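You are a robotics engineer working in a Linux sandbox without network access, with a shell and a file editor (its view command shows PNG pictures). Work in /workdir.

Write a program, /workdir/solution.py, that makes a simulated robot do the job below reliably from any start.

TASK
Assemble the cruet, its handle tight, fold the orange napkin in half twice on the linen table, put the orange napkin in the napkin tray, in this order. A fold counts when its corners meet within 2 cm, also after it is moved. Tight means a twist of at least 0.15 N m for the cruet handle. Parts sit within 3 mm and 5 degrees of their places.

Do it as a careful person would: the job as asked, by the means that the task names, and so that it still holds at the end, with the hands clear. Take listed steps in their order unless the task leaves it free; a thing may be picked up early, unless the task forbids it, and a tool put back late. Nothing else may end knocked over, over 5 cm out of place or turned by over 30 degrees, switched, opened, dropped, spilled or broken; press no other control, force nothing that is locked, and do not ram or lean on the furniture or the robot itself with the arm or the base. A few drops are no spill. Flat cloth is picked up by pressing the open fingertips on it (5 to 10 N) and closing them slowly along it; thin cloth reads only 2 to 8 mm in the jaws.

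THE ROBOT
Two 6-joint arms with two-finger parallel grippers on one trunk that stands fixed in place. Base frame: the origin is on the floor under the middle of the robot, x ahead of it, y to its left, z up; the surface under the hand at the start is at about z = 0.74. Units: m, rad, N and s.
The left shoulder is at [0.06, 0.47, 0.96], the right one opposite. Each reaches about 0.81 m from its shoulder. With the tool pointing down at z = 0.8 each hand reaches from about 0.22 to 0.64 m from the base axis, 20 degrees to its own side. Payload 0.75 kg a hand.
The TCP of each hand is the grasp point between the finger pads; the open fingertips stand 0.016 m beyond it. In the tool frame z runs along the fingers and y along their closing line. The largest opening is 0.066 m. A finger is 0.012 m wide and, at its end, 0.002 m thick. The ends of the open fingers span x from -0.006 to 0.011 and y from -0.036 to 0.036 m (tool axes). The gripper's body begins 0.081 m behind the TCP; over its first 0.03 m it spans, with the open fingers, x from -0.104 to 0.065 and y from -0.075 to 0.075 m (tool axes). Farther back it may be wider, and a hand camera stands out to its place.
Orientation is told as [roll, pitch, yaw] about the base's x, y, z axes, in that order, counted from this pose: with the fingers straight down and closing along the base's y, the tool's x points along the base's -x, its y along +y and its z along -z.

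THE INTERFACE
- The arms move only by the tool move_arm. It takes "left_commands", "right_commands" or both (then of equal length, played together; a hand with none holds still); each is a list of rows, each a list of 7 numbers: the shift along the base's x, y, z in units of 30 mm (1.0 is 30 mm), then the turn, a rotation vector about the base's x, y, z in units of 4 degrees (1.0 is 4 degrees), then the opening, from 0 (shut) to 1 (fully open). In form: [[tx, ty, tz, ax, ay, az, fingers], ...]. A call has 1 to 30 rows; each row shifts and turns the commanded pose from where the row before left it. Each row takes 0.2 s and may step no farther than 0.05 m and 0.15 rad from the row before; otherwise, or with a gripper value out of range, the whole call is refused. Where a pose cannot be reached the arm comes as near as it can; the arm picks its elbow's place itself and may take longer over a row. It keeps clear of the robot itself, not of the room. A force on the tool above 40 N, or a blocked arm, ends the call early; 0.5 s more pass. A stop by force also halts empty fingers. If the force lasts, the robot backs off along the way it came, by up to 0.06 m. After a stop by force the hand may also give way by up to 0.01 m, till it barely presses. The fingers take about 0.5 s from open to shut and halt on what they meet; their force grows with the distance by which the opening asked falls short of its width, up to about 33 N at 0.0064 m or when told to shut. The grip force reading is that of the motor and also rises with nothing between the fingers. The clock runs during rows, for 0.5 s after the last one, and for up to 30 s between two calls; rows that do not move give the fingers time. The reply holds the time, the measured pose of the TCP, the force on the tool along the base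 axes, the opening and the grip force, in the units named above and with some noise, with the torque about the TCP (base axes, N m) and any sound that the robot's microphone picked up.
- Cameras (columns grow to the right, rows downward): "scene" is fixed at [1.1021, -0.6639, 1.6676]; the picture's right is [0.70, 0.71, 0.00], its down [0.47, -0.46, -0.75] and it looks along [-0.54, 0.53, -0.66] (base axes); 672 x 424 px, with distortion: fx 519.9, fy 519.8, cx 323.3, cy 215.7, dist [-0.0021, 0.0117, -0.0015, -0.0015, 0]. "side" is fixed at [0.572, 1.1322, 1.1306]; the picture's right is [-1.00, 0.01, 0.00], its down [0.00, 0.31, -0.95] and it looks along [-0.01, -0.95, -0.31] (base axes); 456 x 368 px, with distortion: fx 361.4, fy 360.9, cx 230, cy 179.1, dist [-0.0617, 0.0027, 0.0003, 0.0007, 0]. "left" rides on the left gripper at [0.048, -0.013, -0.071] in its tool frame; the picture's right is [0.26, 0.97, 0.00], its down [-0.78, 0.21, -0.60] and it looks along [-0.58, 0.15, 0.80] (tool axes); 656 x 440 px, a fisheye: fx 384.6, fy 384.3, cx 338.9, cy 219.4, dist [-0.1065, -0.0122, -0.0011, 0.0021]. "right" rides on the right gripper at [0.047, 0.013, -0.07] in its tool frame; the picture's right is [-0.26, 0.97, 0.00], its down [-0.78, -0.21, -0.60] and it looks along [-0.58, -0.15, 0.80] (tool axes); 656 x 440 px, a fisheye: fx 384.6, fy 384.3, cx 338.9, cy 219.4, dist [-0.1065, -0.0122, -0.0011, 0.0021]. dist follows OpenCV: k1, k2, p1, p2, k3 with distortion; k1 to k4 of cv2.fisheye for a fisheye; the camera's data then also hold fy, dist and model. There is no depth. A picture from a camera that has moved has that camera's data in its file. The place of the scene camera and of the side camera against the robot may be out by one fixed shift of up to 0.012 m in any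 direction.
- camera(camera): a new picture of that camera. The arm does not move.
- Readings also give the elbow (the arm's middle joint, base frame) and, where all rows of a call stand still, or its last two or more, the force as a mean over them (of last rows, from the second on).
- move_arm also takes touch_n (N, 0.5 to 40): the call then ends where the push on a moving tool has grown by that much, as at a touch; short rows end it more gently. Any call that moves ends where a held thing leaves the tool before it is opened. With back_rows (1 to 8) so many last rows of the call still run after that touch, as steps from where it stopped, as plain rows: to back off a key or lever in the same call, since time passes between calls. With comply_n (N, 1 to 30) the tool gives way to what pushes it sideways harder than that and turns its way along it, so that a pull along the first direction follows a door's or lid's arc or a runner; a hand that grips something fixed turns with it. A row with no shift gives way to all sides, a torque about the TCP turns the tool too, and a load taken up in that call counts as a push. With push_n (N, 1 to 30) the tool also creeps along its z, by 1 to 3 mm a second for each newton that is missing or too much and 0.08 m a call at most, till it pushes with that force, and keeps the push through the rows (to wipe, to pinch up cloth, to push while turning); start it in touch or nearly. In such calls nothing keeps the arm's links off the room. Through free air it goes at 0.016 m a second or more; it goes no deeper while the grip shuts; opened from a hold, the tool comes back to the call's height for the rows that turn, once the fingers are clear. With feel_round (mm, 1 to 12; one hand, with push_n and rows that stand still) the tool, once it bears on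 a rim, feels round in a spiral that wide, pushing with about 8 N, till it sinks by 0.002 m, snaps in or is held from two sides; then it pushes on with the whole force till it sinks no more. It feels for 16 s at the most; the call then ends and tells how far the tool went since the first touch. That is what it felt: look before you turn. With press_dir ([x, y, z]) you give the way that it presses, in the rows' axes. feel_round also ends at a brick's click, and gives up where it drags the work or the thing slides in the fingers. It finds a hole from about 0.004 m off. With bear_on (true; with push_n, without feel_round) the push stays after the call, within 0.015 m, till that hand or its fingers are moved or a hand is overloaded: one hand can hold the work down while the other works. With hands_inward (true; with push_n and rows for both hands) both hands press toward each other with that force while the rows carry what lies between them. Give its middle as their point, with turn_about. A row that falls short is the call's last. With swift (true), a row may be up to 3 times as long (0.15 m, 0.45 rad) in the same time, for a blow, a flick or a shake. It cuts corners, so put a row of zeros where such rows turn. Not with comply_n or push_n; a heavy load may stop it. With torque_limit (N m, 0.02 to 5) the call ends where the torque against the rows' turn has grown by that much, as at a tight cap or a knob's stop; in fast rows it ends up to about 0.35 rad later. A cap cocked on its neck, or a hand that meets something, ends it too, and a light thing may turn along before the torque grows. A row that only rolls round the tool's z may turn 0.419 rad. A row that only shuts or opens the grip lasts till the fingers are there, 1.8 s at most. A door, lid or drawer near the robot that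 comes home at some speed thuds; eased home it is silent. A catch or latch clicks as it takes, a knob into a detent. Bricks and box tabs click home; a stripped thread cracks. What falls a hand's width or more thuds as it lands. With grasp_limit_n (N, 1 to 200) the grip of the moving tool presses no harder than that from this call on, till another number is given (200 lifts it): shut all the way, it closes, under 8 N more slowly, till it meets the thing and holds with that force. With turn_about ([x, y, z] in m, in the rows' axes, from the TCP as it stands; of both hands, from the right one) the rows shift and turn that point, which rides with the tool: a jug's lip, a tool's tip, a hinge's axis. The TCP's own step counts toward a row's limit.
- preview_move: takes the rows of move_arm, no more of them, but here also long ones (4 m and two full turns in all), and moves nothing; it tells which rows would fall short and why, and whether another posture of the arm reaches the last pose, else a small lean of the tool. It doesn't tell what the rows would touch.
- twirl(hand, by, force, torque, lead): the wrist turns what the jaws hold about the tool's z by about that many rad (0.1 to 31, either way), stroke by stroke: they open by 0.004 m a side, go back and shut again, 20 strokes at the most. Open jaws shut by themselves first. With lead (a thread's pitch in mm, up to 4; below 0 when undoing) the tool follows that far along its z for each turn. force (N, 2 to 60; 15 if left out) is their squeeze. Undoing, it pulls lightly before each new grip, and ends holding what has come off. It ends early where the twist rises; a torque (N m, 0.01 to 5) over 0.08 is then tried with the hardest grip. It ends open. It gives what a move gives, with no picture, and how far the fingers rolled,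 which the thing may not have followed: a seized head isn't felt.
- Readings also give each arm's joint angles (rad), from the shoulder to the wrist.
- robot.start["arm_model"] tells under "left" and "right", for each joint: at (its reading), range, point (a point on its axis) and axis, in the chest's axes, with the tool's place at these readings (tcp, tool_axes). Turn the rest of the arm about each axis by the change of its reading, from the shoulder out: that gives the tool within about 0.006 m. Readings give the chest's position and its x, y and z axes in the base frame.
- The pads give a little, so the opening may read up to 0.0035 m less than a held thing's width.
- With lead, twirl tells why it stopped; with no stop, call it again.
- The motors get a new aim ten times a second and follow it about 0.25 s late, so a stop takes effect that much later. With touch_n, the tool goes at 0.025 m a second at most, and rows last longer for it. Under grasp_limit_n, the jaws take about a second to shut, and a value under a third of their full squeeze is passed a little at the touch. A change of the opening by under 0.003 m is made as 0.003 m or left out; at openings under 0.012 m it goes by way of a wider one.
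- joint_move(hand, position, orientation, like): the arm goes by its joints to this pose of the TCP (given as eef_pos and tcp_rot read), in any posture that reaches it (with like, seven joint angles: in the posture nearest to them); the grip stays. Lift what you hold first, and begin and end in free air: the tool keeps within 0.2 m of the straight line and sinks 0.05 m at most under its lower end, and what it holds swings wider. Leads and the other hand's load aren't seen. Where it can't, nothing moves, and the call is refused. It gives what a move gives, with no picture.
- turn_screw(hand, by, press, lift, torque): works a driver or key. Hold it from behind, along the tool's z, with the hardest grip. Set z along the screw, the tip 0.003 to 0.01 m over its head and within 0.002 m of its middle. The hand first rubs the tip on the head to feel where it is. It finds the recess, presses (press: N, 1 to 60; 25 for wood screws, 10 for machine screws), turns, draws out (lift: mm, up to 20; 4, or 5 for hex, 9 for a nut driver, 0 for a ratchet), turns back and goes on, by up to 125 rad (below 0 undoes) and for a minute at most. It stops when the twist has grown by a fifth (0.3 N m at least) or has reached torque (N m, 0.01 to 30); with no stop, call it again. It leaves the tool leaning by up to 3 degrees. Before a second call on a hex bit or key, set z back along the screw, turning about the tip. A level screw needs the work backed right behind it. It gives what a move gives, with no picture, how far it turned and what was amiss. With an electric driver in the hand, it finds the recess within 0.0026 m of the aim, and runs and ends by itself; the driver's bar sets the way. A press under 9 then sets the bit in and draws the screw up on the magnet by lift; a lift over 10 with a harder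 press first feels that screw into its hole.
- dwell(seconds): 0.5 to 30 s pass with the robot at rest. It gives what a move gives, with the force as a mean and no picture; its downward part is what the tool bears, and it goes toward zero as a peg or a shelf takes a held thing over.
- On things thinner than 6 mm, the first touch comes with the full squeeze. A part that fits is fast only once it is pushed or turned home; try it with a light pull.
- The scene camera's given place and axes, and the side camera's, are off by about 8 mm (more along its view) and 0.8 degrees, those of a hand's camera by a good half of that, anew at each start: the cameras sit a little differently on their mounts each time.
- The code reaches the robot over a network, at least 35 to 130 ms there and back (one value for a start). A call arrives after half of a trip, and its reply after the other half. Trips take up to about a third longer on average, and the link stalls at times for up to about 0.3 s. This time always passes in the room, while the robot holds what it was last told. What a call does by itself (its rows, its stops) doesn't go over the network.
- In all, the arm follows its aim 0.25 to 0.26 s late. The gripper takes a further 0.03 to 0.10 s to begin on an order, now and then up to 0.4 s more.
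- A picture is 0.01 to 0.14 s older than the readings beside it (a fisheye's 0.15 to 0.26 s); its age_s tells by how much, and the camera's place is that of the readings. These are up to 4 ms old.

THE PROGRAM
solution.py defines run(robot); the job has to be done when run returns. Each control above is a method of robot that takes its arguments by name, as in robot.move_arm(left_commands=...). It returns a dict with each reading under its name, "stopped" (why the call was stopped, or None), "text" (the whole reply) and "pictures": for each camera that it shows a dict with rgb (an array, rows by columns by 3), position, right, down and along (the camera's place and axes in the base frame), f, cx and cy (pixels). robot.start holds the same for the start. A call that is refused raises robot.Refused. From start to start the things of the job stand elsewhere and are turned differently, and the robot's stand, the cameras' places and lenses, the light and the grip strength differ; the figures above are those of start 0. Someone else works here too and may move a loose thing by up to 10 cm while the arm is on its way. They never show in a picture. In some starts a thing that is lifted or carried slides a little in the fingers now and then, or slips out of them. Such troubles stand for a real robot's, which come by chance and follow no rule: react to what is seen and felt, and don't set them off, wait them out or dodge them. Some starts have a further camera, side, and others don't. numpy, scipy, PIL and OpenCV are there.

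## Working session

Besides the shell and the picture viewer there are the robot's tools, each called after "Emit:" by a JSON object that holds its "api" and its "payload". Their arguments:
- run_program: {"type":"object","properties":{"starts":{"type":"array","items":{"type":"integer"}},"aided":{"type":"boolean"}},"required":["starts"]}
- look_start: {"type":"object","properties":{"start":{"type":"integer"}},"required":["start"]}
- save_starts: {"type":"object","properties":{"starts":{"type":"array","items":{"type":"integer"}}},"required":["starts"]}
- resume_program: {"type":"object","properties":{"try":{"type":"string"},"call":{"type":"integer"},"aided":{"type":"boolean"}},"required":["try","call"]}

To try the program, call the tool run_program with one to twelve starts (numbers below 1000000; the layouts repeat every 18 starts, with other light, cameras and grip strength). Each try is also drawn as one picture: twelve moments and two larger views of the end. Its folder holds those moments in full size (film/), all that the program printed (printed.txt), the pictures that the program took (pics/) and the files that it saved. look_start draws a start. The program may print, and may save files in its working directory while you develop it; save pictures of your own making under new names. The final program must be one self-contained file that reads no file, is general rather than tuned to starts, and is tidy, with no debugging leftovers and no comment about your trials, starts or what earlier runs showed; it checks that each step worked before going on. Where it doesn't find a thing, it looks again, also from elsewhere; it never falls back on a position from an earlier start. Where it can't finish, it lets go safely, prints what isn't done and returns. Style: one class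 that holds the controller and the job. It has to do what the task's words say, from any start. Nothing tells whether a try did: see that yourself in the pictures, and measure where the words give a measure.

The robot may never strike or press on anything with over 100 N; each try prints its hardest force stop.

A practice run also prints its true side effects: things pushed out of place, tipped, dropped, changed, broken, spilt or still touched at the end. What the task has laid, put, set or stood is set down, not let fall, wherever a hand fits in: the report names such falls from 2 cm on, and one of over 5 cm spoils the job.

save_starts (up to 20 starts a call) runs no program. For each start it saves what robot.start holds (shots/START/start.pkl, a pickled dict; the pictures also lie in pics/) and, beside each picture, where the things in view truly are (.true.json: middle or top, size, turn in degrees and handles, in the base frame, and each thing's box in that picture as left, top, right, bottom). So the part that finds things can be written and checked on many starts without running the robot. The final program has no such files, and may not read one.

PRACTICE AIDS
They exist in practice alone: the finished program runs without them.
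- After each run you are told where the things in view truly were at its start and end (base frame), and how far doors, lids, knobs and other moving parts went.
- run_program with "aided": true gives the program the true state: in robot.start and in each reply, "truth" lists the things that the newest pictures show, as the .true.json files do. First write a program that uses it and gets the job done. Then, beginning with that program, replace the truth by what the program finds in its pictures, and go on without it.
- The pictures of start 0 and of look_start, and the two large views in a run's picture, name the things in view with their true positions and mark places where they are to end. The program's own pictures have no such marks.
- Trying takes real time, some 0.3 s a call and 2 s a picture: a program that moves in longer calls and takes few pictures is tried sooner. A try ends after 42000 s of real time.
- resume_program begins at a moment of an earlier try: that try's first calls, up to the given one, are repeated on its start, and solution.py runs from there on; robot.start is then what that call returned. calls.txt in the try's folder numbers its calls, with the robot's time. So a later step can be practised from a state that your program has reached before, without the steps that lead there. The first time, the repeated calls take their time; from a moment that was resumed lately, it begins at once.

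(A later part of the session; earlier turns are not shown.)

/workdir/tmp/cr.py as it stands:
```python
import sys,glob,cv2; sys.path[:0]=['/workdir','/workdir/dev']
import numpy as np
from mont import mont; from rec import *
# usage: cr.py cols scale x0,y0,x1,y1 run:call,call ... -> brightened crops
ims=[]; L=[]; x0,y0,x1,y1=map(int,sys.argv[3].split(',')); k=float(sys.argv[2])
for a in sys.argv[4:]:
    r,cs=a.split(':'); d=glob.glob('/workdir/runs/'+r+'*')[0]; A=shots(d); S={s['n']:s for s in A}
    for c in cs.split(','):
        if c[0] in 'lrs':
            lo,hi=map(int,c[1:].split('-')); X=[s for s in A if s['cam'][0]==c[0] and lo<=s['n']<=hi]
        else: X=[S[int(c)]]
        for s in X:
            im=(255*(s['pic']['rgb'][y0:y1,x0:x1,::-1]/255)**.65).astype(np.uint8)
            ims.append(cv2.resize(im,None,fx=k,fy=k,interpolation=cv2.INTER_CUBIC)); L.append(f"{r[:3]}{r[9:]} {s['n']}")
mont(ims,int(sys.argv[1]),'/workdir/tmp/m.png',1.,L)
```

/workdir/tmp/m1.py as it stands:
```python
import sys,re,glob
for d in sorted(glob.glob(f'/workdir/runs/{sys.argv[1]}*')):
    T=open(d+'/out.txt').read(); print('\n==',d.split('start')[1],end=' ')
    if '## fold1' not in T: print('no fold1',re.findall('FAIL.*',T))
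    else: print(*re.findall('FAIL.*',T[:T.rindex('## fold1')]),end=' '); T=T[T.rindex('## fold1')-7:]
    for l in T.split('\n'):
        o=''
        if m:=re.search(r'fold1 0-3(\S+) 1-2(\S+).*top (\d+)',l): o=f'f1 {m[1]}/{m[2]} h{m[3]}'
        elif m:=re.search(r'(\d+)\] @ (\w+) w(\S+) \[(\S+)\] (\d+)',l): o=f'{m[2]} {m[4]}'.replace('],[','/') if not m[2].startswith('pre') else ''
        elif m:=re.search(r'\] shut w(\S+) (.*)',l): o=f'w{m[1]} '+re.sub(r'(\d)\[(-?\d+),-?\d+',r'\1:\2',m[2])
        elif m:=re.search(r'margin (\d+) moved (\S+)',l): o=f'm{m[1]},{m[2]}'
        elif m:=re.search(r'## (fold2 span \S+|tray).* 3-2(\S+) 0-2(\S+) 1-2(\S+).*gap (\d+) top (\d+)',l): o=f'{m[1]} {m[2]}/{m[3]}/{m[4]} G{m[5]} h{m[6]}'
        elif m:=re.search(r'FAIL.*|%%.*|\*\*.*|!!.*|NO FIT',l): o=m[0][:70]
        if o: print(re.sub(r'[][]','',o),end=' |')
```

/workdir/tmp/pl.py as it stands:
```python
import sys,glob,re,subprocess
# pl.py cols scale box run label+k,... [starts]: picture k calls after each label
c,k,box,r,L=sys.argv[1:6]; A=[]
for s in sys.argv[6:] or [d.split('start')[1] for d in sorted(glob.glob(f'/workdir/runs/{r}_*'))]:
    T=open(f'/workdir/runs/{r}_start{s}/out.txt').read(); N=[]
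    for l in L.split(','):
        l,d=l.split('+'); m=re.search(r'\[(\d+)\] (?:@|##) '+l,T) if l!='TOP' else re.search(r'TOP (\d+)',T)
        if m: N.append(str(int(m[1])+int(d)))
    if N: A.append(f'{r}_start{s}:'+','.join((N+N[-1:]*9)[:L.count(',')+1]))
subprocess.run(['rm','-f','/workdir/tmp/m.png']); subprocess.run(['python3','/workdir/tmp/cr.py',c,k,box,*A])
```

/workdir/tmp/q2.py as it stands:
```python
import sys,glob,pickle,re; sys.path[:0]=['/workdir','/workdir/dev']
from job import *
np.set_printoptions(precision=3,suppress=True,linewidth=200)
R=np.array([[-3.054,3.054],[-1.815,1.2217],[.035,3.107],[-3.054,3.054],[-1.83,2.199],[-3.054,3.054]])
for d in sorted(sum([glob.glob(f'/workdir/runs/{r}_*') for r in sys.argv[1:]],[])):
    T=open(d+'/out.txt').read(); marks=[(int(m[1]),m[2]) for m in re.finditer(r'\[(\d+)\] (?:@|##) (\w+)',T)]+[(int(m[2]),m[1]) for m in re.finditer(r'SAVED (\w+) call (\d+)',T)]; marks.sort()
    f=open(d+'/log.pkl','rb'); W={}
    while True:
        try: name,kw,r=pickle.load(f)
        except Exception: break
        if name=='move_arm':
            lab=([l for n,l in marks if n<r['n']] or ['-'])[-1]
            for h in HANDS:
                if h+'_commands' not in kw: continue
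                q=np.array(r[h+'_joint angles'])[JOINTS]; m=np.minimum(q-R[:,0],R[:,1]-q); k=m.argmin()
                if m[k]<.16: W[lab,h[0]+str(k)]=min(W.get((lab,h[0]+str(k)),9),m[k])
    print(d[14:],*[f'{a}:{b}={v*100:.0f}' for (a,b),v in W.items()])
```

Emit:
{"api": "run_program", "payload": {"starts": [101,102,103,104,105,106,107,108,109,110,94,98], "aided": true}}

```text
start 101: the program ran to its end; ended at 332 s after 238 calls; force stops 0; side effects: none; picture: runs/246_start101/film.png
truly, at the start (base frame, m): salt pot middle [0.405, -0.272, 0.775], turned -90.0 degrees; pepper pot middle [0.405, -0.342, 0.775], turned -90.0 degrees; oregano pot middle [0.483, -0.45, 0.775], turned -90.0 degrees; mustard pot middle [0.402, -0.418, 0.775], turned -90.0 degrees; cruet column middle [0.55, -0.45, 0.771], turned -90.0 degrees; cruet handle middle [0.6, -0.42, 0.764], turned -90.0 degrees; orange napkin middle [0.471, -0.011, 0.741], its own corners [[0.311, 0.183, 0.741], [0.28, -0.171, 0.741], [0.63, -0.201, 0.741], [0.661, 0.144, 0.741]], 98% lying open; linen table top [0.595, -0.02, 0.74], turned -90.0 degrees; napkin tray top [0.495, 0.32, 0.745], turned -90.0 degrees; cruet tray middle [0.495, -0.36, 0.746], turned -90.0 degrees; cruet stand middle [0.539, -0.324, 0.783], turned -90.0 degrees; napkin tray middle [0.495, 0.32, 0.755], turned -90.0 degrees
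truly, at the end (base frame, m): salt pot middle [0.405, -0.272, 0.775], turned -90.0 degrees; pepper pot middle [0.405, -0.342, 0.775], turned -90.0 degrees; oregano pot middle [0.483, -0.45, 0.775], turned -90.0 degrees; mustard pot middle [0.402, -0.418, 0.775], turned -90.0 degrees; cruet column middle [0.55, -0.45, 0.771], turned -90.0 degrees; cruet handle middle [0.6, -0.42, 0.764], turned -90.0 degrees; orange napkin middle [0.483, 0.3, 0.748], its own corners [[0.577, 0.234, 0.749], [0.582, 0.233, 0.746], [0.58, 0.228, 0.746], [0.576, 0.233, 0.749]], 25% lying open; linen table top [0.595, -0.02, 0.74], turned -90.0 degrees; napkin tray top [0.495, 0.32, 0.745], turned -90.0 degrees; napkin tray middle [0.495, 0.32, 0.755], turned -90.0 degrees; cruet tray middle [0.495, -0.36, 0.746], turned -90.0 degrees; cruet stand middle [0.539, -0.324, 0.783], turned -90.0 degrees

start 102: the program ran to its end; ended at 339 s after 251 calls; force stops 0; side effects: none; picture: runs/246_start102/film.png
truly, at the start (base frame, m): salt pot middle [0.355, -0.272, 0.775], turned -90.0 degrees; pepper pot middle [0.355, -0.342, 0.775], turned -90.0 degrees; oregano pot middle [0.433, -0.45, 0.775], turned -90.0 degrees; mustard pot middle [0.352, -0.418, 0.775], turned -90.0 degrees; cruet column middle [0.5, -0.45, 0.771], turned -90.0 degrees; cruet handle middle [0.55, -0.42, 0.764], turned -90.0 degrees; orange napkin middle [0.491, -0.001, 0.741], its own corners [[0.323, 0.187, 0.741], [0.307, -0.169, 0.741], [0.658, -0.184, 0.741], [0.674, 0.162, 0.741]], 98% lying open; linen table top [0.545, -0.02, 0.74], turned -90.0 degrees; napkin tray top [0.445, 0.32, 0.745], turned -90.0 degrees; cruet tray middle [0.445, -0.36, 0.746], turned -90.0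 degrees; cruet stand middle [0.489, -0.324, 0.783], turned -90.0 degrees; napkin tray middle [0.445, 0.32, 0.755], turned -90.0 degrees
truly, at the end (base frame, m): salt pot middle [0.355, -0.272, 0.775], turned -90.0 degrees; pepper pot middle [0.355, -0.342, 0.775], turned -90.0 degrees; oregano pot middle [0.433, -0.45, 0.775], turned -90.0 degrees; mustard pot middle [0.352, -0.418, 0.775], turned -90.0 degrees; cruet column middle [0.5, -0.45, 0.771], turned -90.0 degrees; cruet handle middle [0.55, -0.42, 0.764], turned -90.0 degrees; orange napkin middle [0.446, 0.311, 0.748], its own corners [[0.53, 0.227, 0.748], [0.528, 0.231, 0.747], [0.528, 0.227, 0.746], [0.528, 0.226, 0.748]], 26% lying open; linen table top [0.545, -0.02, 0.74], turned -90.0 degrees; napkin tray top [0.445, 0.32, 0.745], turned -90.0 degrees; napkin tray middle [0.445, 0.32, 0.755], turned -90.0 degrees; cruet tray middle [0.445, -0.36, 0.746], turned -90.0 degrees; cruet stand middle [0.489, -0.324, 0.783], turned -90.0 degrees

start 103: the program ran to its end; ended at 326 s after 250 calls; force stops 0; side effects: none; picture: runs/246_start103/film.png
truly, at the start (base frame, m): salt pot middle [0.355, -0.272, 0.775], turned -90.0 degrees; pepper pot middle [0.355, -0.342, 0.775], turned -90.0 degrees; oregano pot middle [0.433, -0.45, 0.775], turned -90.0 degrees; mustard pot middle [0.352, -0.418, 0.775], turned -90.0 degrees; cruet column middle [0.5, -0.45, 0.771], turned -90.0 degrees; cruet handle middle [0.55, -0.42, 0.764], turned -90.0 degrees; orange napkin middle [0.399, -0.019, 0.741], its own corners [[0.197, 0.132, 0.741], [0.252, -0.22, 0.741], [0.599, -0.165, 0.741], [0.546, 0.177, 0.741]], 98% lying open; linen table top [0.545, -0.02, 0.74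], turned -90.0 degrees; napkin tray top [0.445, 0.32, 0.745], turned -90.0 degrees; cruet stand middle [0.489, -0.324, 0.783], turned -90.0 degrees; cruet tray middle [0.445, -0.36, 0.746], turned -90.0 degrees; napkin tray middle [0.445, 0.32, 0.755], turned -90.0 degrees
truly, at the end (base frame, m): salt pot middle [0.355, -0.272, 0.775], turned -90.0 degrees; pepper pot middle [0.355, -0.342, 0.775], turned -90.0 degrees; oregano pot middle [0.433, -0.45, 0.775], turned -90.0 degrees; mustard pot middle [0.352, -0.418, 0.775], turned -90.0 degrees; cruet column middle [0.5, -0.45, 0.771], turned -90.0 degrees; cruet handle middle [0.55, -0.42, 0.764], turned -90.0 degrees; orange napkin middle [0.424, 0.322, 0.749], its own corners [[0.517, 0.242, 0.748], [0.516, 0.259, 0.747], [0.516, 0.251, 0.746], [0.511, 0.239, 0.747]], 26% lying open; linen table top [0.545, -0.02, 0.74], turned -90.0 degrees; napkin tray top [0.445, 0.32, 0.745], turned -90.0 degrees; napkin tray middle [0.445, 0.32, 0.755], turned -90.0 degrees; cruet tray middle [0.445, -0.36, 0.746], turned -90.0 degrees; cruet stand middle [0.489, -0.324, 0.783], turned -90.0 degrees

start 104: the program ran to its end; ended at 290 s after 222 calls; force stops 0; side effects: none; picture: runs/246_start104/film.png
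truly, at the start (base frame, m): salt pot middle [0.355, -0.272, 0.775], turned -90.0 degrees; pepper pot middle [0.355, -0.342, 0.775], turned -90.0 degrees; oregano pot middle [0.433, -0.45, 0.775], turned -90.0 degrees; mustard pot middle [0.352, -0.418, 0.775], turned -90.0 degrees; cruet column middle [0.5, -0.45, 0.771], turned -90.0 degrees; cruet handle middle [0.55, -0.42, 0.764], turned -90.0 degrees; orange napkin middle [0.408, -0.038, 0.741], its own corners [[0.241, 0.151, 0.741], [0.223, -0.205, 0.741], [0.574, -0.222, 0.741], [0.592, 0.124, 0.741]], 98% lying open; linen table top [0.545, -0.02, 0.74], turned -90.0 degrees; napkin tray top [0.445, 0.32, 0.745], turned -90.0 degrees; cruet stand middle [0.489, -0.324, 0.783], turned -90.0 degrees; cruet tray middle [0.445, -0.36, 0.746], turned -90.0 degrees; napkin tray middle [0.445, 0.32, 0.755], turned -90.0 degrees
truly, at the end (base frame, m): salt pot middle [0.355, -0.272, 0.775], turned -90.0 degrees; pepper pot middle [0.355, -0.342, 0.775], turned -90.0 degrees; oregano pot middle [0.433, -0.45, 0.775], turned -90.0 degrees; mustard pot middle [0.352, -0.418, 0.775], turned -90.0 degrees; cruet column middle [0.5, -0.45, 0.771], turned -90.0 degrees; cruet handle middle [0.55, -0.42, 0.764], turned -90.0 degrees; orange napkin middle [0.518, -0.065, 0.744], its own corners [[0.344, -0.02, 0.741], [0.626, -0.208, 0.742], [0.626, -0.214, 0.741], [0.344, -0.015, 0.741]], 44% lying open; linen table top [0.545, -0.02, 0.74], turned -90.0 degrees; napkin tray top [0.445, 0.32, 0.745], turned -90.0 degrees; napkin tray middle [0.445, 0.32, 0.755], turned -90.0 degrees; cruet tray middle [0.445, -0.36, 0.746], turned -90.0 degrees; cruet stand middle [0.489, -0.324, 0.783], turned -90.0 degrees

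start 105: the program ran to its end; ended at 354 s after 256 calls; force stops 0; side effects: dinner napkin is still touched; picture: runs/246_start105/film.png
truly, at the start (base frame, m): salt pot middle [0.355, -0.272, 0.775], turned -90.0 degrees; pepper pot middle [0.355, -0.342, 0.775], turned -90.0 degrees; oregano pot middle [0.433, -0.45, 0.775], turned -90.0 degrees; mustard pot middle [0.352, -0.418, 0.775], turned -90.0 degrees; cruet column middle [0.5, -0.45, 0.771], turned -90.0 degrees; cruet handle middle [0.55, -0.42, 0.764], turned -90.0 degrees; orange napkin middle [0.427, -0.006, 0.741], its own corners [[0.242, 0.166, 0.741], [0.259, -0.19, 0.741], [0.61, -0.173, 0.741], [0.594, 0.173, 0.741]], 98% lying open; linen table top [0.545, -0.02, 0.74], turned -90.0 degrees; napkin tray top [0.445, 0.32, 0.745], turned -90.0 degrees; cruet tray middle [0.445, -0.36, 0.746], turned -90.0 degrees; cruet stand middle [0.489, -0.324, 0.783], turned -90.0 degrees; napkin tray middle [0.445, 0.32, 0.755], turned -90.0 degrees
truly, at the end (base frame, m): salt pot middle [0.355, -0.272, 0.775], turned -90.0 degrees; pepper pot middle [0.355, -0.342, 0.775], turned -90.0 degrees; oregano pot middle [0.433, -0.45, 0.775], turned -90.0 degrees; mustard pot middle [0.352, -0.418, 0.775], turned -90.0 degrees; cruet column middle [0.5, -0.45, 0.771], turned -90.0 degrees; cruet handle middle [0.55, -0.42, 0.764], turned -90.0 degrees; orange napkin middle [0.271, -0.27, 0.888], its own corners [[0.238, -0.239, 0.743], [0.277, -0.313, 0.851], [0.342, -0.296, 0.846], [0.242, -0.297, 0.741]], 10% lying open; linen table top [0.545, -0.02, 0.74], turned -90.0 degrees; napkin tray top [0.445, 0.32, 0.745], turned -90.0 degrees; napkin tray middle [0.445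, 0.32, 0.755], turned -90.0 degrees; cruet tray middle [0.445, -0.36, 0.746], turned -90.0 degrees; cruet stand middle [0.489, -0.324, 0.783], turned -90.0 degrees

start 106: the program ran to its end; ended at 304 s after 234 calls; force stops 0; side effects: none; picture: runs/246_start106/film.png
truly, at the start (base frame, m): salt pot middle [0.355, -0.272, 0.775], turned -90.0 degrees; pepper pot middle [0.355, -0.342, 0.775], turned -90.0 degrees; oregano pot middle [0.433, -0.45, 0.775], turned -90.0 degrees; mustard pot middle [0.352, -0.418, 0.775], turned -90.0 degrees; cruet column middle [0.5, -0.45, 0.771], turned -90.0 degrees; cruet handle middle [0.55, -0.42, 0.764], turned -90.0 degrees; orange napkin middle [0.471, -0.002, 0.741], its own corners [[0.286, 0.169, 0.741], [0.304, -0.187, 0.741], [0.654, -0.169, 0.741], [0.638, 0.178, 0.741]], 97% lying open; linen table top [0.545, -0.02, 0.74], turned -90.0 degrees; napkin tray top [0.445, 0.32, 0.745], turned -90.0 degrees; cruet tray middle [0.445, -0.36, 0.746], turned -90.0 degrees; cruet stand middle [0.489, -0.324, 0.783], turned -90.0 degrees; napkin tray middle [0.445, 0.32, 0.755], turned -90.0 degrees
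truly, at the end (base frame, m): salt pot middle [0.355, -0.272, 0.775], turned -90.0 degrees; pepper pot middle [0.355, -0.342, 0.775], turned -90.0 degrees; oregano pot middle [0.433, -0.45, 0.775], turned -90.0 degrees; mustard pot middle [0.352, -0.418, 0.775], turned -90.0 degrees; cruet column middle [0.5, -0.45, 0.771], turned -90.0 degrees; cruet handle middle [0.55, -0.42, 0.764], turned -90.0 degrees; orange napkin middle [0.513, -0.058, 0.745], its own corners [[0.345, -0.01, 0.741], [0.625, -0.198, 0.742], [0.625, -0.201, 0.741], [0.343, -0.007, 0.741]], 42% lying open; linen table top [0.545, -0.02, 0.74], turned -90.0 degrees; napkin tray top [0.445, 0.32, 0.745], turned -90.0 degrees; napkin tray middle [0.445, 0.32, 0.755], turned -90.0 degrees; cruet tray middle [0.445, -0.36, 0.746], turned -90.0 degrees; cruet stand middle [0.489, -0.324, 0.783], turned -90.0 degrees

start 107: the program ran to its end; ended at 326 s after 251 calls; force stops 0; side effects: none; picture: runs/246_start107/film.png
truly, at the start (base frame, m): salt pot middle [0.355, -0.272, 0.775], turned -90.0 degrees; pepper pot middle [0.355, -0.342, 0.775], turned -90.0 degrees; oregano pot middle [0.433, -0.45, 0.775], turned -90.0 degrees; mustard pot middle [0.352, -0.418, 0.775], turned -90.0 degrees; cruet column middle [0.5, -0.45, 0.771], turned -90.0 degrees; cruet handle middle [0.55, -0.42, 0.764], turned -90.0 degrees; orange napkin middle [0.454, -0.043, 0.741], its own corners [[0.283, 0.142, 0.741], [0.272, -0.214, 0.741], [0.623, -0.224, 0.741], [0.635, 0.123, 0.741]], 98% lying open; linen table top [0.545, -0.02, 0.74], turned -90.0 degrees; napkin tray top [0.445, 0.32, 0.745], turned -90.0 degrees; cruet stand middle [0.489, -0.324, 0.783], turned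 -90.0 degrees; cruet tray middle [0.445, -0.36, 0.746], turned -90.0 degrees; napkin tray middle [0.445, 0.32, 0.755], turned -90.0 degrees
truly, at the end (base frame, m): salt pot middle [0.355, -0.272, 0.775], turned -90.0 degrees; pepper pot middle [0.355, -0.342, 0.775], turned -90.0 degrees; oregano pot middle [0.433, -0.45, 0.775], turned -90.0 degrees; mustard pot middle [0.352, -0.418, 0.775], turned -90.0 degrees; cruet column middle [0.5, -0.45, 0.771], turned -90.0 degrees; cruet handle middle [0.55, -0.42, 0.764], turned -90.0 degrees; orange napkin middle [0.446, 0.317, 0.748], its own corners [[0.536, 0.235, 0.748], [0.532, 0.231, 0.746], [0.531, 0.231, 0.746], [0.526, 0.234, 0.749]], 25% lying open; linen table top [0.545, -0.02, 0.74], turned -90.0 degrees; napkin tray top [0.445, 0.32, 0.745], turned -90.0 degrees; napkin tray middle [0.445, 0.32, 0.755], turned -90.0 degrees; cruet tray middle [0.445, -0.36, 0.746], turned -90.0 degrees; cruet stand middle [0.489, -0.324, 0.783], turned -90.0 degrees

start 108: the program ran to its end; ended at 338 s after 247 calls; force stops 0; side effects: none; picture: runs/246_start108/film.png
truly, at the start (base frame, m): salt pot middle [0.355, -0.272, 0.775], turned -90.0 degrees; pepper pot middle [0.355, -0.342, 0.775], turned -90.0 degrees; oregano pot middle [0.433, -0.45, 0.775], turned -90.0 degrees; mustard pot middle [0.352, -0.418, 0.775], turned -90.0 degrees; cruet column middle [0.5, -0.45, 0.771], turned -90.0 degrees; cruet handle middle [0.55, -0.42, 0.764], turned -90.0 degrees; orange napkin middle [0.452, 0.001, 0.741], its own corners [[0.273, 0.178, 0.741], [0.278, -0.178, 0.741], [0.629, -0.172, 0.741], [0.625, 0.174, 0.741]], 98% lying open; linen table top [0.545, -0.02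, 0.74], turned -90.0 degrees; napkin tray top [0.445, 0.32, 0.745], turned -90.0 degrees; cruet tray middle [0.445, -0.36, 0.746], turned -90.0 degrees; cruet stand middle [0.489, -0.324, 0.783], turned -90.0 degrees; napkin tray middle [0.445, 0.32, 0.755], turned -90.0 degrees
truly, at the end (base frame, m): salt pot middle [0.355, -0.272, 0.775], turned -90.0 degrees; pepper pot middle [0.355, -0.342, 0.775], turned -90.0 degrees; oregano pot middle [0.433, -0.45, 0.775], turned -90.0 degrees; mustard pot middle [0.352, -0.418, 0.775], turned -90.0 degrees; cruet column middle [0.5, -0.45, 0.771], turned -90.0 degrees; cruet handle middle [0.55, -0.42, 0.764], turned -90.0 degrees; orange napkin middle [0.427, 0.308, 0.749], its own corners [[0.521, 0.231, 0.75], [0.513, 0.239, 0.747], [0.511, 0.226, 0.746], [0.511, 0.222, 0.747]], 26% lying open; linen table top [0.545, -0.02, 0.74], turned -90.0 degrees; napkin tray top [0.445, 0.32, 0.745], turned -90.0 degrees; napkin tray middle [0.445, 0.32, 0.755], turned -90.0 degrees; cruet tray middle [0.445, -0.36, 0.746], turned -90.0 degrees; cruet stand middle [0.489, -0.324, 0.783], turned -90.0 degrees

start 109: the program ran to its end; ended at 316 s after 238 calls; force stops 0; side effects: none; picture: runs/246_start109/film.png
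truly, at the start (base frame, m): salt pot middle [0.355, -0.272, 0.775], turned -90.0 degrees; pepper pot middle [0.355, -0.342, 0.775], turned -90.0 degrees; oregano pot middle [0.433, -0.45, 0.775], turned -90.0 degrees; mustard pot middle [0.352, -0.418, 0.775], turned -90.0 degrees; cruet column middle [0.5, -0.45, 0.771], turned -90.0 degrees; cruet handle middle [0.55, -0.42, 0.764], turned -90.0 degrees; orange napkin middle [0.421, -0.033, 0.741], its own corners [[0.259, 0.16, 0.741], [0.232, -0.195, 0.741], [0.582, -0.221, 0.741], [0.609, 0.124, 0.741]], 98% lying open; linen table top [0.545, -0.02, 0.74], turned -90.0 degrees; napkin tray top [0.445, 0.32, 0.745], turned -90.0 degrees; cruet tray middle [0.445, -0.36, 0.746], turned -90.0 degrees; cruet stand middle [0.489, -0.324, 0.783], turned -90.0 degrees; napkin tray middle [0.445, 0.32, 0.755], turned -90.0 degrees
truly, at the end (base frame, m): salt pot middle [0.355, -0.272, 0.775], turned -90.0 degrees; pepper pot middle [0.355, -0.342, 0.775], turned -90.0 degrees; oregano pot middle [0.433, -0.45, 0.775], turned -90.0 degrees; mustard pot middle [0.352, -0.418, 0.775], turned -90.0 degrees; cruet column middle [0.5, -0.45, 0.771], turned -90.0 degrees; cruet handle middle [0.55, -0.42, 0.764], turned -90.0 degrees; orange napkin middle [0.436, 0.309, 0.748], its own corners [[0.53, 0.233, 0.748], [0.516, 0.227, 0.746], [0.516, 0.223, 0.746], [0.528, 0.232, 0.748]], 25% lying open; linen table top [0.545, -0.02, 0.74], turned -90.0 degrees; napkin tray top [0.445, 0.32, 0.745], turned -90.0 degrees; napkin tray middle [0.445, 0.32, 0.755], turned -90.0 degrees; cruet tray middle [0.445, -0.36, 0.746], turned -90.0 degrees; cruet stand middle [0.489, -0.324, 0.783], turned -90.0 degrees

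start 110: the program ran to its end; ended at 338 s after 250 calls; force stops 0; side effects: none; picture: runs/246_start110/film.png
truly, at the start (base frame, m): salt pot middle [0.355, -0.272, 0.775], turned -90.0 degrees; pepper pot middle [0.355, -0.342, 0.775], turned -90.0 degrees; oregano pot middle [0.433, -0.45, 0.775], turned -90.0 degrees; mustard pot middle [0.352, -0.418, 0.775], turned -90.0 degrees; cruet column middle [0.5, -0.45, 0.771], turned -90.0 degrees; cruet handle middle [0.55, -0.42, 0.764], turned -90.0 degrees; orange napkin middle [0.46, -0.042, 0.741], its own corners [[0.285, 0.139, 0.741], [0.283, -0.217, 0.741], [0.634, -0.219, 0.741], [0.637, 0.128, 0.741]], 97% lying open; linen table top [0.545, -0.02, 0.74], turned -90.0 degrees; napkin tray top [0.445, 0.32, 0.745], turned -90.0 degrees; cruet tray middle [0.445, -0.36, 0.746], turned -90.0 degrees; cruet stand middle [0.489, -0.324, 0.783], turned -90.0 degrees; napkin tray middle [0.445, 0.32, 0.755], turned -90.0 degrees
truly, at the end (base frame, m): salt pot middle [0.355, -0.272, 0.775], turned -90.0 degrees; pepper pot middle [0.355, -0.342, 0.775], turned -90.0 degrees; oregano pot middle [0.433, -0.45, 0.775], turned -90.0 degrees; mustard pot middle [0.352, -0.418, 0.775], turned -90.0 degrees; cruet column middle [0.5, -0.45, 0.771], turned -90.0 degrees; cruet handle middle [0.55, -0.42, 0.764], turned -90.0 degrees; orange napkin middle [0.436, 0.318, 0.748], its own corners [[0.517, 0.23, 0.748], [0.516, 0.235, 0.746], [0.512, 0.228, 0.746], [0.516, 0.229, 0.749]], 26% lying open; linen table top [0.545, -0.02, 0.74], turned -90.0 degrees; napkin tray top [0.445, 0.32, 0.745], turned -90.0 degrees; napkin tray middle [0.445, 0.32, 0.755], turned -90.0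 degrees; cruet tray middle [0.445, -0.36, 0.746], turned -90.0 degrees; cruet stand middle [0.489, -0.324, 0.783], turned -90.0 degrees

start 94: the program ran to its end; ended at 331 s after 250 calls; force stops 0; side effects: none; picture: runs/246_start94/film.png
truly, at the start (base frame, m): salt pot middle [0.355, -0.272, 0.775], turned -90.0 degrees; pepper pot middle [0.355, -0.342, 0.775], turned -90.0 degrees; oregano pot middle [0.433, -0.45, 0.775], turned -90.0 degrees; mustard pot middle [0.352, -0.418, 0.775], turned -90.0 degrees; cruet column middle [0.5, -0.45, 0.771], turned -90.0 degrees; cruet handle middle [0.55, -0.42, 0.764], turned -90.0 degrees; orange napkin middle [0.414, -0.021, 0.741], its own corners [[0.21, 0.126, 0.741], [0.27, -0.225, 0.741], [0.616, -0.164, 0.741], [0.558, 0.178, 0.741]], 98% lying open; linen table top [0.545, -0.02, 0.74], turned -90.0 degrees; napkin tray top [0.445, 0.32, 0.745], turned -90.0 degrees; cruet stand middle [0.489, -0.324, 0.783], turned -90.0 degrees; cruet tray middle [0.445, -0.36, 0.746], turned -90.0 degrees; napkin tray middle [0.445, 0.32, 0.755], turned -90.0 degrees
truly, at the end (base frame, m): salt pot middle [0.355, -0.272, 0.775], turned -90.0 degrees; pepper pot middle [0.355, -0.342, 0.775], turned -90.0 degrees; oregano pot middle [0.433, -0.45, 0.775], turned -90.0 degrees; mustard pot middle [0.352, -0.418, 0.775], turned -90.0 degrees; cruet column middle [0.5, -0.45, 0.771], turned -90.0 degrees; cruet handle middle [0.55, -0.42, 0.764], turned -90.0 degrees; orange napkin middle [0.444, 0.321, 0.748], its own corners [[0.538, 0.244, 0.749], [0.527, 0.239, 0.747], [0.53, 0.237, 0.746], [0.528, 0.24, 0.749]], 26% lying open; linen table top [0.545, -0.02, 0.74],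 turned -90.0 degrees; napkin tray top [0.445, 0.32, 0.745], turned -90.0 degrees; napkin tray middle [0.445, 0.32, 0.755], turned -90.0 degrees; cruet tray middle [0.445, -0.36, 0.746], turned -90.0 degrees; cruet stand middle [0.489, -0.324, 0.783], turned -90.0 degrees

start 98: the program ran to its end; ended at 354 s after 260 calls; force stops 0; side effects: none; picture: runs/246_start98/film.png
truly, at the start (base frame, m): salt pot middle [0.355, -0.272, 0.775], turned -90.0 degrees; pepper pot middle [0.355, -0.342, 0.775], turned -90.0 degrees; oregano pot middle [0.433, -0.45, 0.775], turned -90.0 degrees; mustard pot middle [0.352, -0.418, 0.775], turned -90.0 degrees; cruet column middle [0.5, -0.45, 0.771], turned -90.0 degrees; cruet handle middle [0.55, -0.42, 0.764], turned -90.0 degrees; orange napkin middle [0.472, -0.046, 0.741], its own corners [[0.296, 0.134, 0.741], [0.296, -0.222, 0.741], [0.647, -0.221, 0.741], [0.647, 0.126, 0.741]], 97% lying open; linen table top [0.545, -0.02, 0.74], turned -90.0 degrees; napkin tray top [0.445, 0.32, 0.745], turned -90.0 degrees; cruet tray middle [0.445, -0.36, 0.746], turned -90.0 degrees; cruet stand middle [0.489, -0.324, 0.783], turned -90.0 degrees; napkin tray middle [0.445, 0.32, 0.755], turned -90.0 degrees
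truly, at the end (base frame, m): salt pot middle [0.355, -0.272, 0.775], turned -90.0 degrees; pepper pot middle [0.355, -0.342, 0.775], turned -90.0 degrees; oregano pot middle [0.433, -0.45, 0.775], turned -90.0 degrees; mustard pot middle [0.352, -0.418, 0.775], turned -90.0 degrees; cruet column middle [0.5, -0.45, 0.771], turned -90.0 degrees; cruet handle middle [0.55, -0.42, 0.764], turned -90.0 degrees; orange napkin middle [0.427, 0.322, 0.748], its own corners [[0.511, 0.238, 0.748], [0.511, 0.241, 0.746], [0.508, 0.233, 0.746], [0.507, 0.235, 0.748]], 26% lying open; linen table top [0.545, -0.02, 0.74], turned -90.0 degrees; napkin tray top [0.445, 0.32, 0.745], turned -90.0 degrees; napkin tray middle [0.445, 0.32, 0.755], turned -90.0 degrees; cruet tray middle [0.445, -0.36, 0.746], turned -90.0 degrees; cruet stand middle [0.489, -0.324, 0.783], turned -90.0 degrees
```

```bash
cd /workdir && cp job.py solution.py; python3 tmp/m1.py 246; echo; python3 tmp/q2.py 246
```

```text
== 101  f1 -3,-5/2,-2 h8 |flat 0,0,1/-5,3,1 |w400,50 r  |m16,9 |w20,50 l  |%% K 32,30 |free 10,30,1/4,32,1 |m22,0 |w20,20 r 0:-8,-29 3:-7,-31 |m27,0 |w22,20 l  |fold2 span 0.131 -2,2/-4,0/1,4 G7 h15 |w660,70 r  |m27,-53 |w25,45 l  |tray -4,5/-3,6/2,5 G7 h35 |
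== 102  f1 -4,0/-1,4 h5 |flat -2,-1,2/-2,4,1 |w403,78 r  |m24,0 |w22,22 l  |%% K 32,31 |free 2,36,1/0,38,1 |m21,0 |w22,20 r 0:-8,-34 3:-4,-34 |m24,0 |w20,20 l  |fold2 span 0.132 2,-2/3,-4/0,3 G8 h20 |w661,87 r  |m24,-34 |w28,84 l  |tray 0,-1/2,0/0,4 G5 h26 |
== 103  f1 -3,-2/5,0 h10 |flat -4,-1,1/-6,1,1 |w400,61 r  |m22,0 |w20,17 l  |%% K 29,27 |free 0,37,2/-3,37,1 |m22,0 |w20,20 r 0:-8,-31 3:-5,-30 |m26,0 |w23,20 l  |fold2 span 0.131 1,-6/3,-6/0,8 G14 h23 |w661,26 r  |m26,-45 |w23,23 l  |tray -5,-12/1,-9/0,8 G21 h28 |
== 104 FAIL anew [[31,179,33],[32,-176,37],[1,-176,1],[3,179,1]] f1 -3,-4/4,3 h9 |flat -5,2,1/-9,6,1 |w403,25 r  |m18,0 |w0,25 l  |m19,0 |w0,25 l  |FAIL set_down a corner of the napkin could not be gripped |flat -7,2,1/-10,6,1 |w0,0 r  |FAIL set_down the napkin is not in the fingers |flat -7,2,1/-10,6,1 |w0,0 r  |FAIL set_down the napkin is not in the fingers |flat -6,1,1/-9,5,1 |w0,0 r  |FAIL set_down the napkin is not in the fingers |
== 105 FAIL anew [[21,183,35],[27,-175,40],[-2,-176,1],[0,178,1]] FAIL anew [[21,181,35],[32,-177,41],[0,-176,1],[1,176,1]] f1 -5,-2/-3,3 h14 |flat -7,-2,1/-8,4,1 |w402,22 r  |m17,0 |w0,22 l  |m17,0 |w0,22 l  |FAIL set_down a corner of the napkin could not be gripped |flat -5,-2,1/-8,2,1 |w0,19 r  |m24,0 |w0,19 l  |m21,0 |w0,19 l  |FAIL set_down a corner of the napkin could not be gripped |flat -7,0,1/-8,4,1 |** 221 out of reach, approached as far as the arm can: row 3 (row 3: |** 222 out of reach, approached as far as the arm can: row 3 (row 3: |** 223 out of reach, approached as far as the arm can: row 1 (row 1: |** 224 out of reach, approached as far as the arm can: row 1 (row 1: |** 225 out of reach, approached as far as the arm can: row 3 (row 3: |** 226 out of reach, approached as far as the arm can: row 3 (row 3: |**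 227 out of reach, approached as far as the arm can: row 5 (row 5: |** 228 out of reach, approached as far as the arm can: row 4 (row 4: |** 229 out of reach, approached as far as the arm can: row 3 (row 3: |w0,8 r  |FAIL set_down the napkin is not in the fingers |FAIL set_down the napkin is not seen to lie folded in half |
== 106 FAIL anew [[25,179,35],[31,-178,39],[2,-177,1],[3,177,1]] FAIL anew [[23,182,35],[30,-176,39],[2,-175,1],[2,179,1]] f1 -2,-4/0,0 h7 |flat -5,3,3/-9,5,1 |w403,22 r  |m15,0 |w0,22 l  |m19,0 |w0,22 l  |FAIL set_down a corner of the napkin could not be gripped |flat -3,1,1/-6,3,1 |w0,0 r  |FAIL set_down the napkin is not in the fingers |flat -6,3,1/-9,3,1 |w0,0 r  |FAIL set_down the napkin is not in the fingers |flat -3,3,1/-7,4,1 |w0,0 r  |FAIL set_down the napkin is not in the fingers |
== 107  f1 -4,-3/-2,0 h6 |flat -3,5,3/-6,9,1 |w396,23 r  |m25,0 |w20,23 l  |%% K 30,31 |free 9,40,2/7,43,1 |m20,7 |w20,21 r 0:-14,-28 3:-12,-27 |m24,0 |w20,21 l  |fold2 span 0.134 6,1/8,2/0,0 G8 h16 |w655,73 r  |m24,-29 |w26,26 l  |tray -5,3/5,4/1,0 G10 h23 |
== 108  f1 0,-5/3,-1 h9 |flat 2,0,2/-3,1,1 |w403,68 r  |m22,0 |w23,26 l  |%% K 29,20 |free 13,30,2/8,30,1 |m25,0 |w21,21 r 0:-6,-27 3:0,-29 |m25,0 |w21,21 l  |fold2 span 0.129 6,-2/10,5/2,10 G12 h28 |w660,44 r  |m25,-51 |w31,26 l  |tray 0,-4/10,5/2,13 G17 h30 |
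== 109  f1 -6,-5/1,-1 h4 |flat 1,0,1/-4,6,1 |w402,67 r  |m21,0 |w18,26 l  |%% K 31,41 |free 6,50,1/2,52,1 |m24,0 |w18,19 r 0:1,-33 3:-1,-31 |m25,0 |w18,18 l  |fold2 span 0.131 15,3/15,2/0,3 G15 h20 |w659,29 r  |m25,-50 |w24,29 l  |tray 12,9/14,10/0,4 G17 h26 |
== 110 FAIL anew [[58,170,40],[36,-183,33],[-7,-177,1],[-3,176,1]] f1 -5,-5/3,-7 h13 |flat 0,-8,1/-5,-3,1 |w403,24 r  |m25,0 |w22,24 l  |%% K 28,21 |free 9,22,1/5,24,1 |m26,0 |w19,19 r 0:-2,-36 3:-1,-37 |m26,0 |w19,19 l  |fold2 span 0.126 10,1/8,0/4,6 G10 h16 |w658,77 r  |m26,-42 |w31,70 l  |tray 4,1/5,2/4,7 G8 h23 |
== 94  f1 -3,2/-2,4 h5 |flat -5,1,1/-4,5,1 |w398,17 r  |m22,0 |w24,17 l  |%% K 31,27 |free 1,37,2/0,38,1 |m21,0 |w20,20 r 0:-15,-31 3:-11,-30 |m27,0 |w20,20 l  |fold2 span 0.129 4,-2/10,1/-4,0 G14 h20 |w656,92 r  |m27,-26 |w27,88 l  |tray -2,3/8,7/-3,2 G12 h27 |
== 98 FAIL anew [[15,170,37],[30,-184,26],[0,-175,1],[-2,177,1]] f1 -4,-7/4,-4 h9 |flat 0,-6,1/-7,-2,1 |w400,25 r  |m25,0 |w20,25 l  |%% K 29,23 |free 9,26,1/3,31,1 |m24,0 |w20,22 r 0:-4,-34 3:-4,-34 |m25,0 |w20,22 l  |fold2 span 0.129 2,1/3,2/2,5 G6 h17 |w660,80 r  |m25,-48 |w27,75 l  |tray -1,2/3,5/3,8 G9 h23 |
246_start101 cruet:l1=3 cruet:r1=6 hang:r1=4 flat:r1=3 flat:l1=14 preK:r1=8 free:r1=8 held2:l1=6
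246_start102 -:l1=11 cruet:l1=4 cruet:r1=4 hang:r1=6 flat:r1=3 preK:r1=9 free:r1=7 held2:l1=3 held2:r1=13
246_start103 cruet:l1=6 cruet:r1=2 take:l1=13 hang:r1=7 flat:r1=4 flat:l1=13 preK:r1=8 free:r1=6 held2:l1=6
246_start104 cruet:l1=7 cruet:r1=3 take:l1=11 hang:r1=5 hang:l1=14 flat:r1=-0 flat:l1=0 preK:l1=3 preK:r1=8
246_start105 cruet:l1=4 cruet:r1=6 hang:r1=6 hang:l1=14 flat:r1=-1 flat:l1=2 preK:l1=-1 preK:r1=6
246_start106 cruet:l1=4 cruet:r1=3 hang:r1=3 flat:r1=1 flat:l1=-1 preK:l1=-0 preK:r1=6
246_start107 -:l1=16 cruet:l1=6 cruet:r1=7 take:l1=12 hang:r1=7 flat:r1=4 preK:r1=8 free:r1=11 held2:l1=5
246_start108 cruet:r1=8 cruet:l1=2 hang:r1=6 flat:r1=7 preK:r1=10 free:r1=11 held2:l1=4 fold2:r1=10
246_start109 cruet:l1=3 cruet:r1=7 take:l1=14 hang:r1=8 flat:r1=3 flat:l1=14 preK:r1=9 free:r1=6 held2:l1=4
246_start110 -:l1=13 cruet:l1=6 cruet:r1=5 take:l1=7 hang:r1=6 hang:l1=6 flat:r1=3 flat:l1=1 preK:r1=12 pair:l1=15 held2:l1=4
246_start94 cruet:l1=7 cruet:r1=7 hang:r1=5 flat:r1=4 preK:r1=8 free:r1=11 held2:l1=5 held2:r1=7
246_start98 -:l1=12 cruet:l1=2 cruet:r1=3 take:l1=6 hang:l1=15 hang:r1=8 flat:r1=4 flat:l1=4 preK:r1=8 free:r1=2 held2:l1=5 held2:r1=9
```

```bash
cd /workdir; for s in 104 106 110 102; do echo == $s; sed -n '/## fold1/,/shut w\[[0-9]\{1,2\},/p' runs/246_start$s/out.txt | grep -v "SAVED\|unmoved" | cut -c1-200; grep creep runs/246_start$s/out.txt; done; python3 tmp/pl.py 6 0.4 0,0,656,440 246 flat+0,preK+-1,preK+1 104 105 106 110 98 102 101 107
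```

```text
== 104
[121] ## fold1 0-3[-3,-4] 1-2[4,3] z [1,2,1,1] gap 5 top 9
[127] found [[418,96],[320,-46],[600,-252],[714,-124]] size [378,184] yaw -0.64 fill 0.94 err [4,4]
[133] found [[418,96],[320,-48],[600,-252],[716,-130]] size [379,183] yaw -0.64 fill 0.94 err [6,4]
[134] @ flat w[403,400] [[-5,2,1],[-9,6,1]] 9
[141] shut w[403,25] r 
[145] fit 1.07 moved [-7,14] -100 true
[146] @ preK
[149] margin 18 moved 0 tip [28,22,8]
[150] shut w[0,25] l 
   ## creep [-7,-13] fold at [175,198] tips [36,149] [41,-162]
   ## creep [2,-8] fold at [178,182] tips [26,149] [36,-163]
== 106
[135] ## fold1 0-3[-2,-4] 1-2[0,0] z [3,2,1,1] gap 5 top 7
[141] found [[416,102],[316,-34],[588,-252],[702,-124]] size [372,182] yaw -0.68 fill 0.95 err [4,4]
[147] found [[418,104],[316,-36],[590,-252],[702,-122]] size [373,181] yaw -0.67 fill 0.96 err [6,5]
[148] @ flat w[403,398] [[-5,3,3],[-9,5,1]] 7
[155] shut w[403,22] r 
[159] fit 1.11 moved [-8,11] -100 true
[160] @ preK
[163] margin 15 moved 0 tip [28,21,9]
[164] shut w[0,22] l 
   ## creep [0,-11] fold at [168,171] tips [28,159] [39,-156]
   ## creep [2,-11] fold at [167,169] tips [26,161] [38,-154]
   ## creep [2,-11] fold at [166,170] tips [25,160] [38,-154]
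== 110
[116] ## fold1 0-3[-5,-5] 1-2[3,-7] z [1,1,1,1] gap 8 top 13
[122] found [[400,64],[320,-86],[618,-264],[716,-116]] size [375,190] yaw -0.53 fill 0.92 err [6,6]
[128] found [[400,64],[320,-86],[620,-262],[716,-114]] size [374,191] yaw -0.53 fill 0.91 err [6,8]
[129] @ flat w[403,396] [[0,-8,1],[-5,-3,1]] 13
[136] shut w[403,24] r 
[140] fit 1.14 moved [0,5] -75 true
[141] @ preK
[144] margin 25 moved 0 tip [27,22,9]
[145] shut w[22,24] l 
   ## creep [-36,-25] fold at [181,181] tips [63,164] [53,-153]
   ## creep [-7,-3] fold at [165,181] tips [33,159] [30,-158]
== 102
[115] ## fold1 0-3[-4,0] 1-2[-1,4] z [2,1,1,1] gap 5 top 5
[121] found [[382,108],[302,-48],[604,-212],[694,-62]] size [367,182] yaw -0.5 fill 0.96 err [3,5]
[127] found [[384,108],[302,-46],[606,-214],[694,-64]] size [365,182] yaw -0.5 fill 0.97 err [2,4]
[128] @ flat w[403,403] [[-2,-1,2],[-2,4,1]] 5
[137] shut w[403,78] r 
[141] fit 1.14 moved [-7,6] -100 true
[142] @ preK
[145] margin 24 moved 0 tip [27,20,9]
[146] shut w[22,22] l 
   ## creep [0,0] fold at [167,173] tips [29,154] [28,-160]
```

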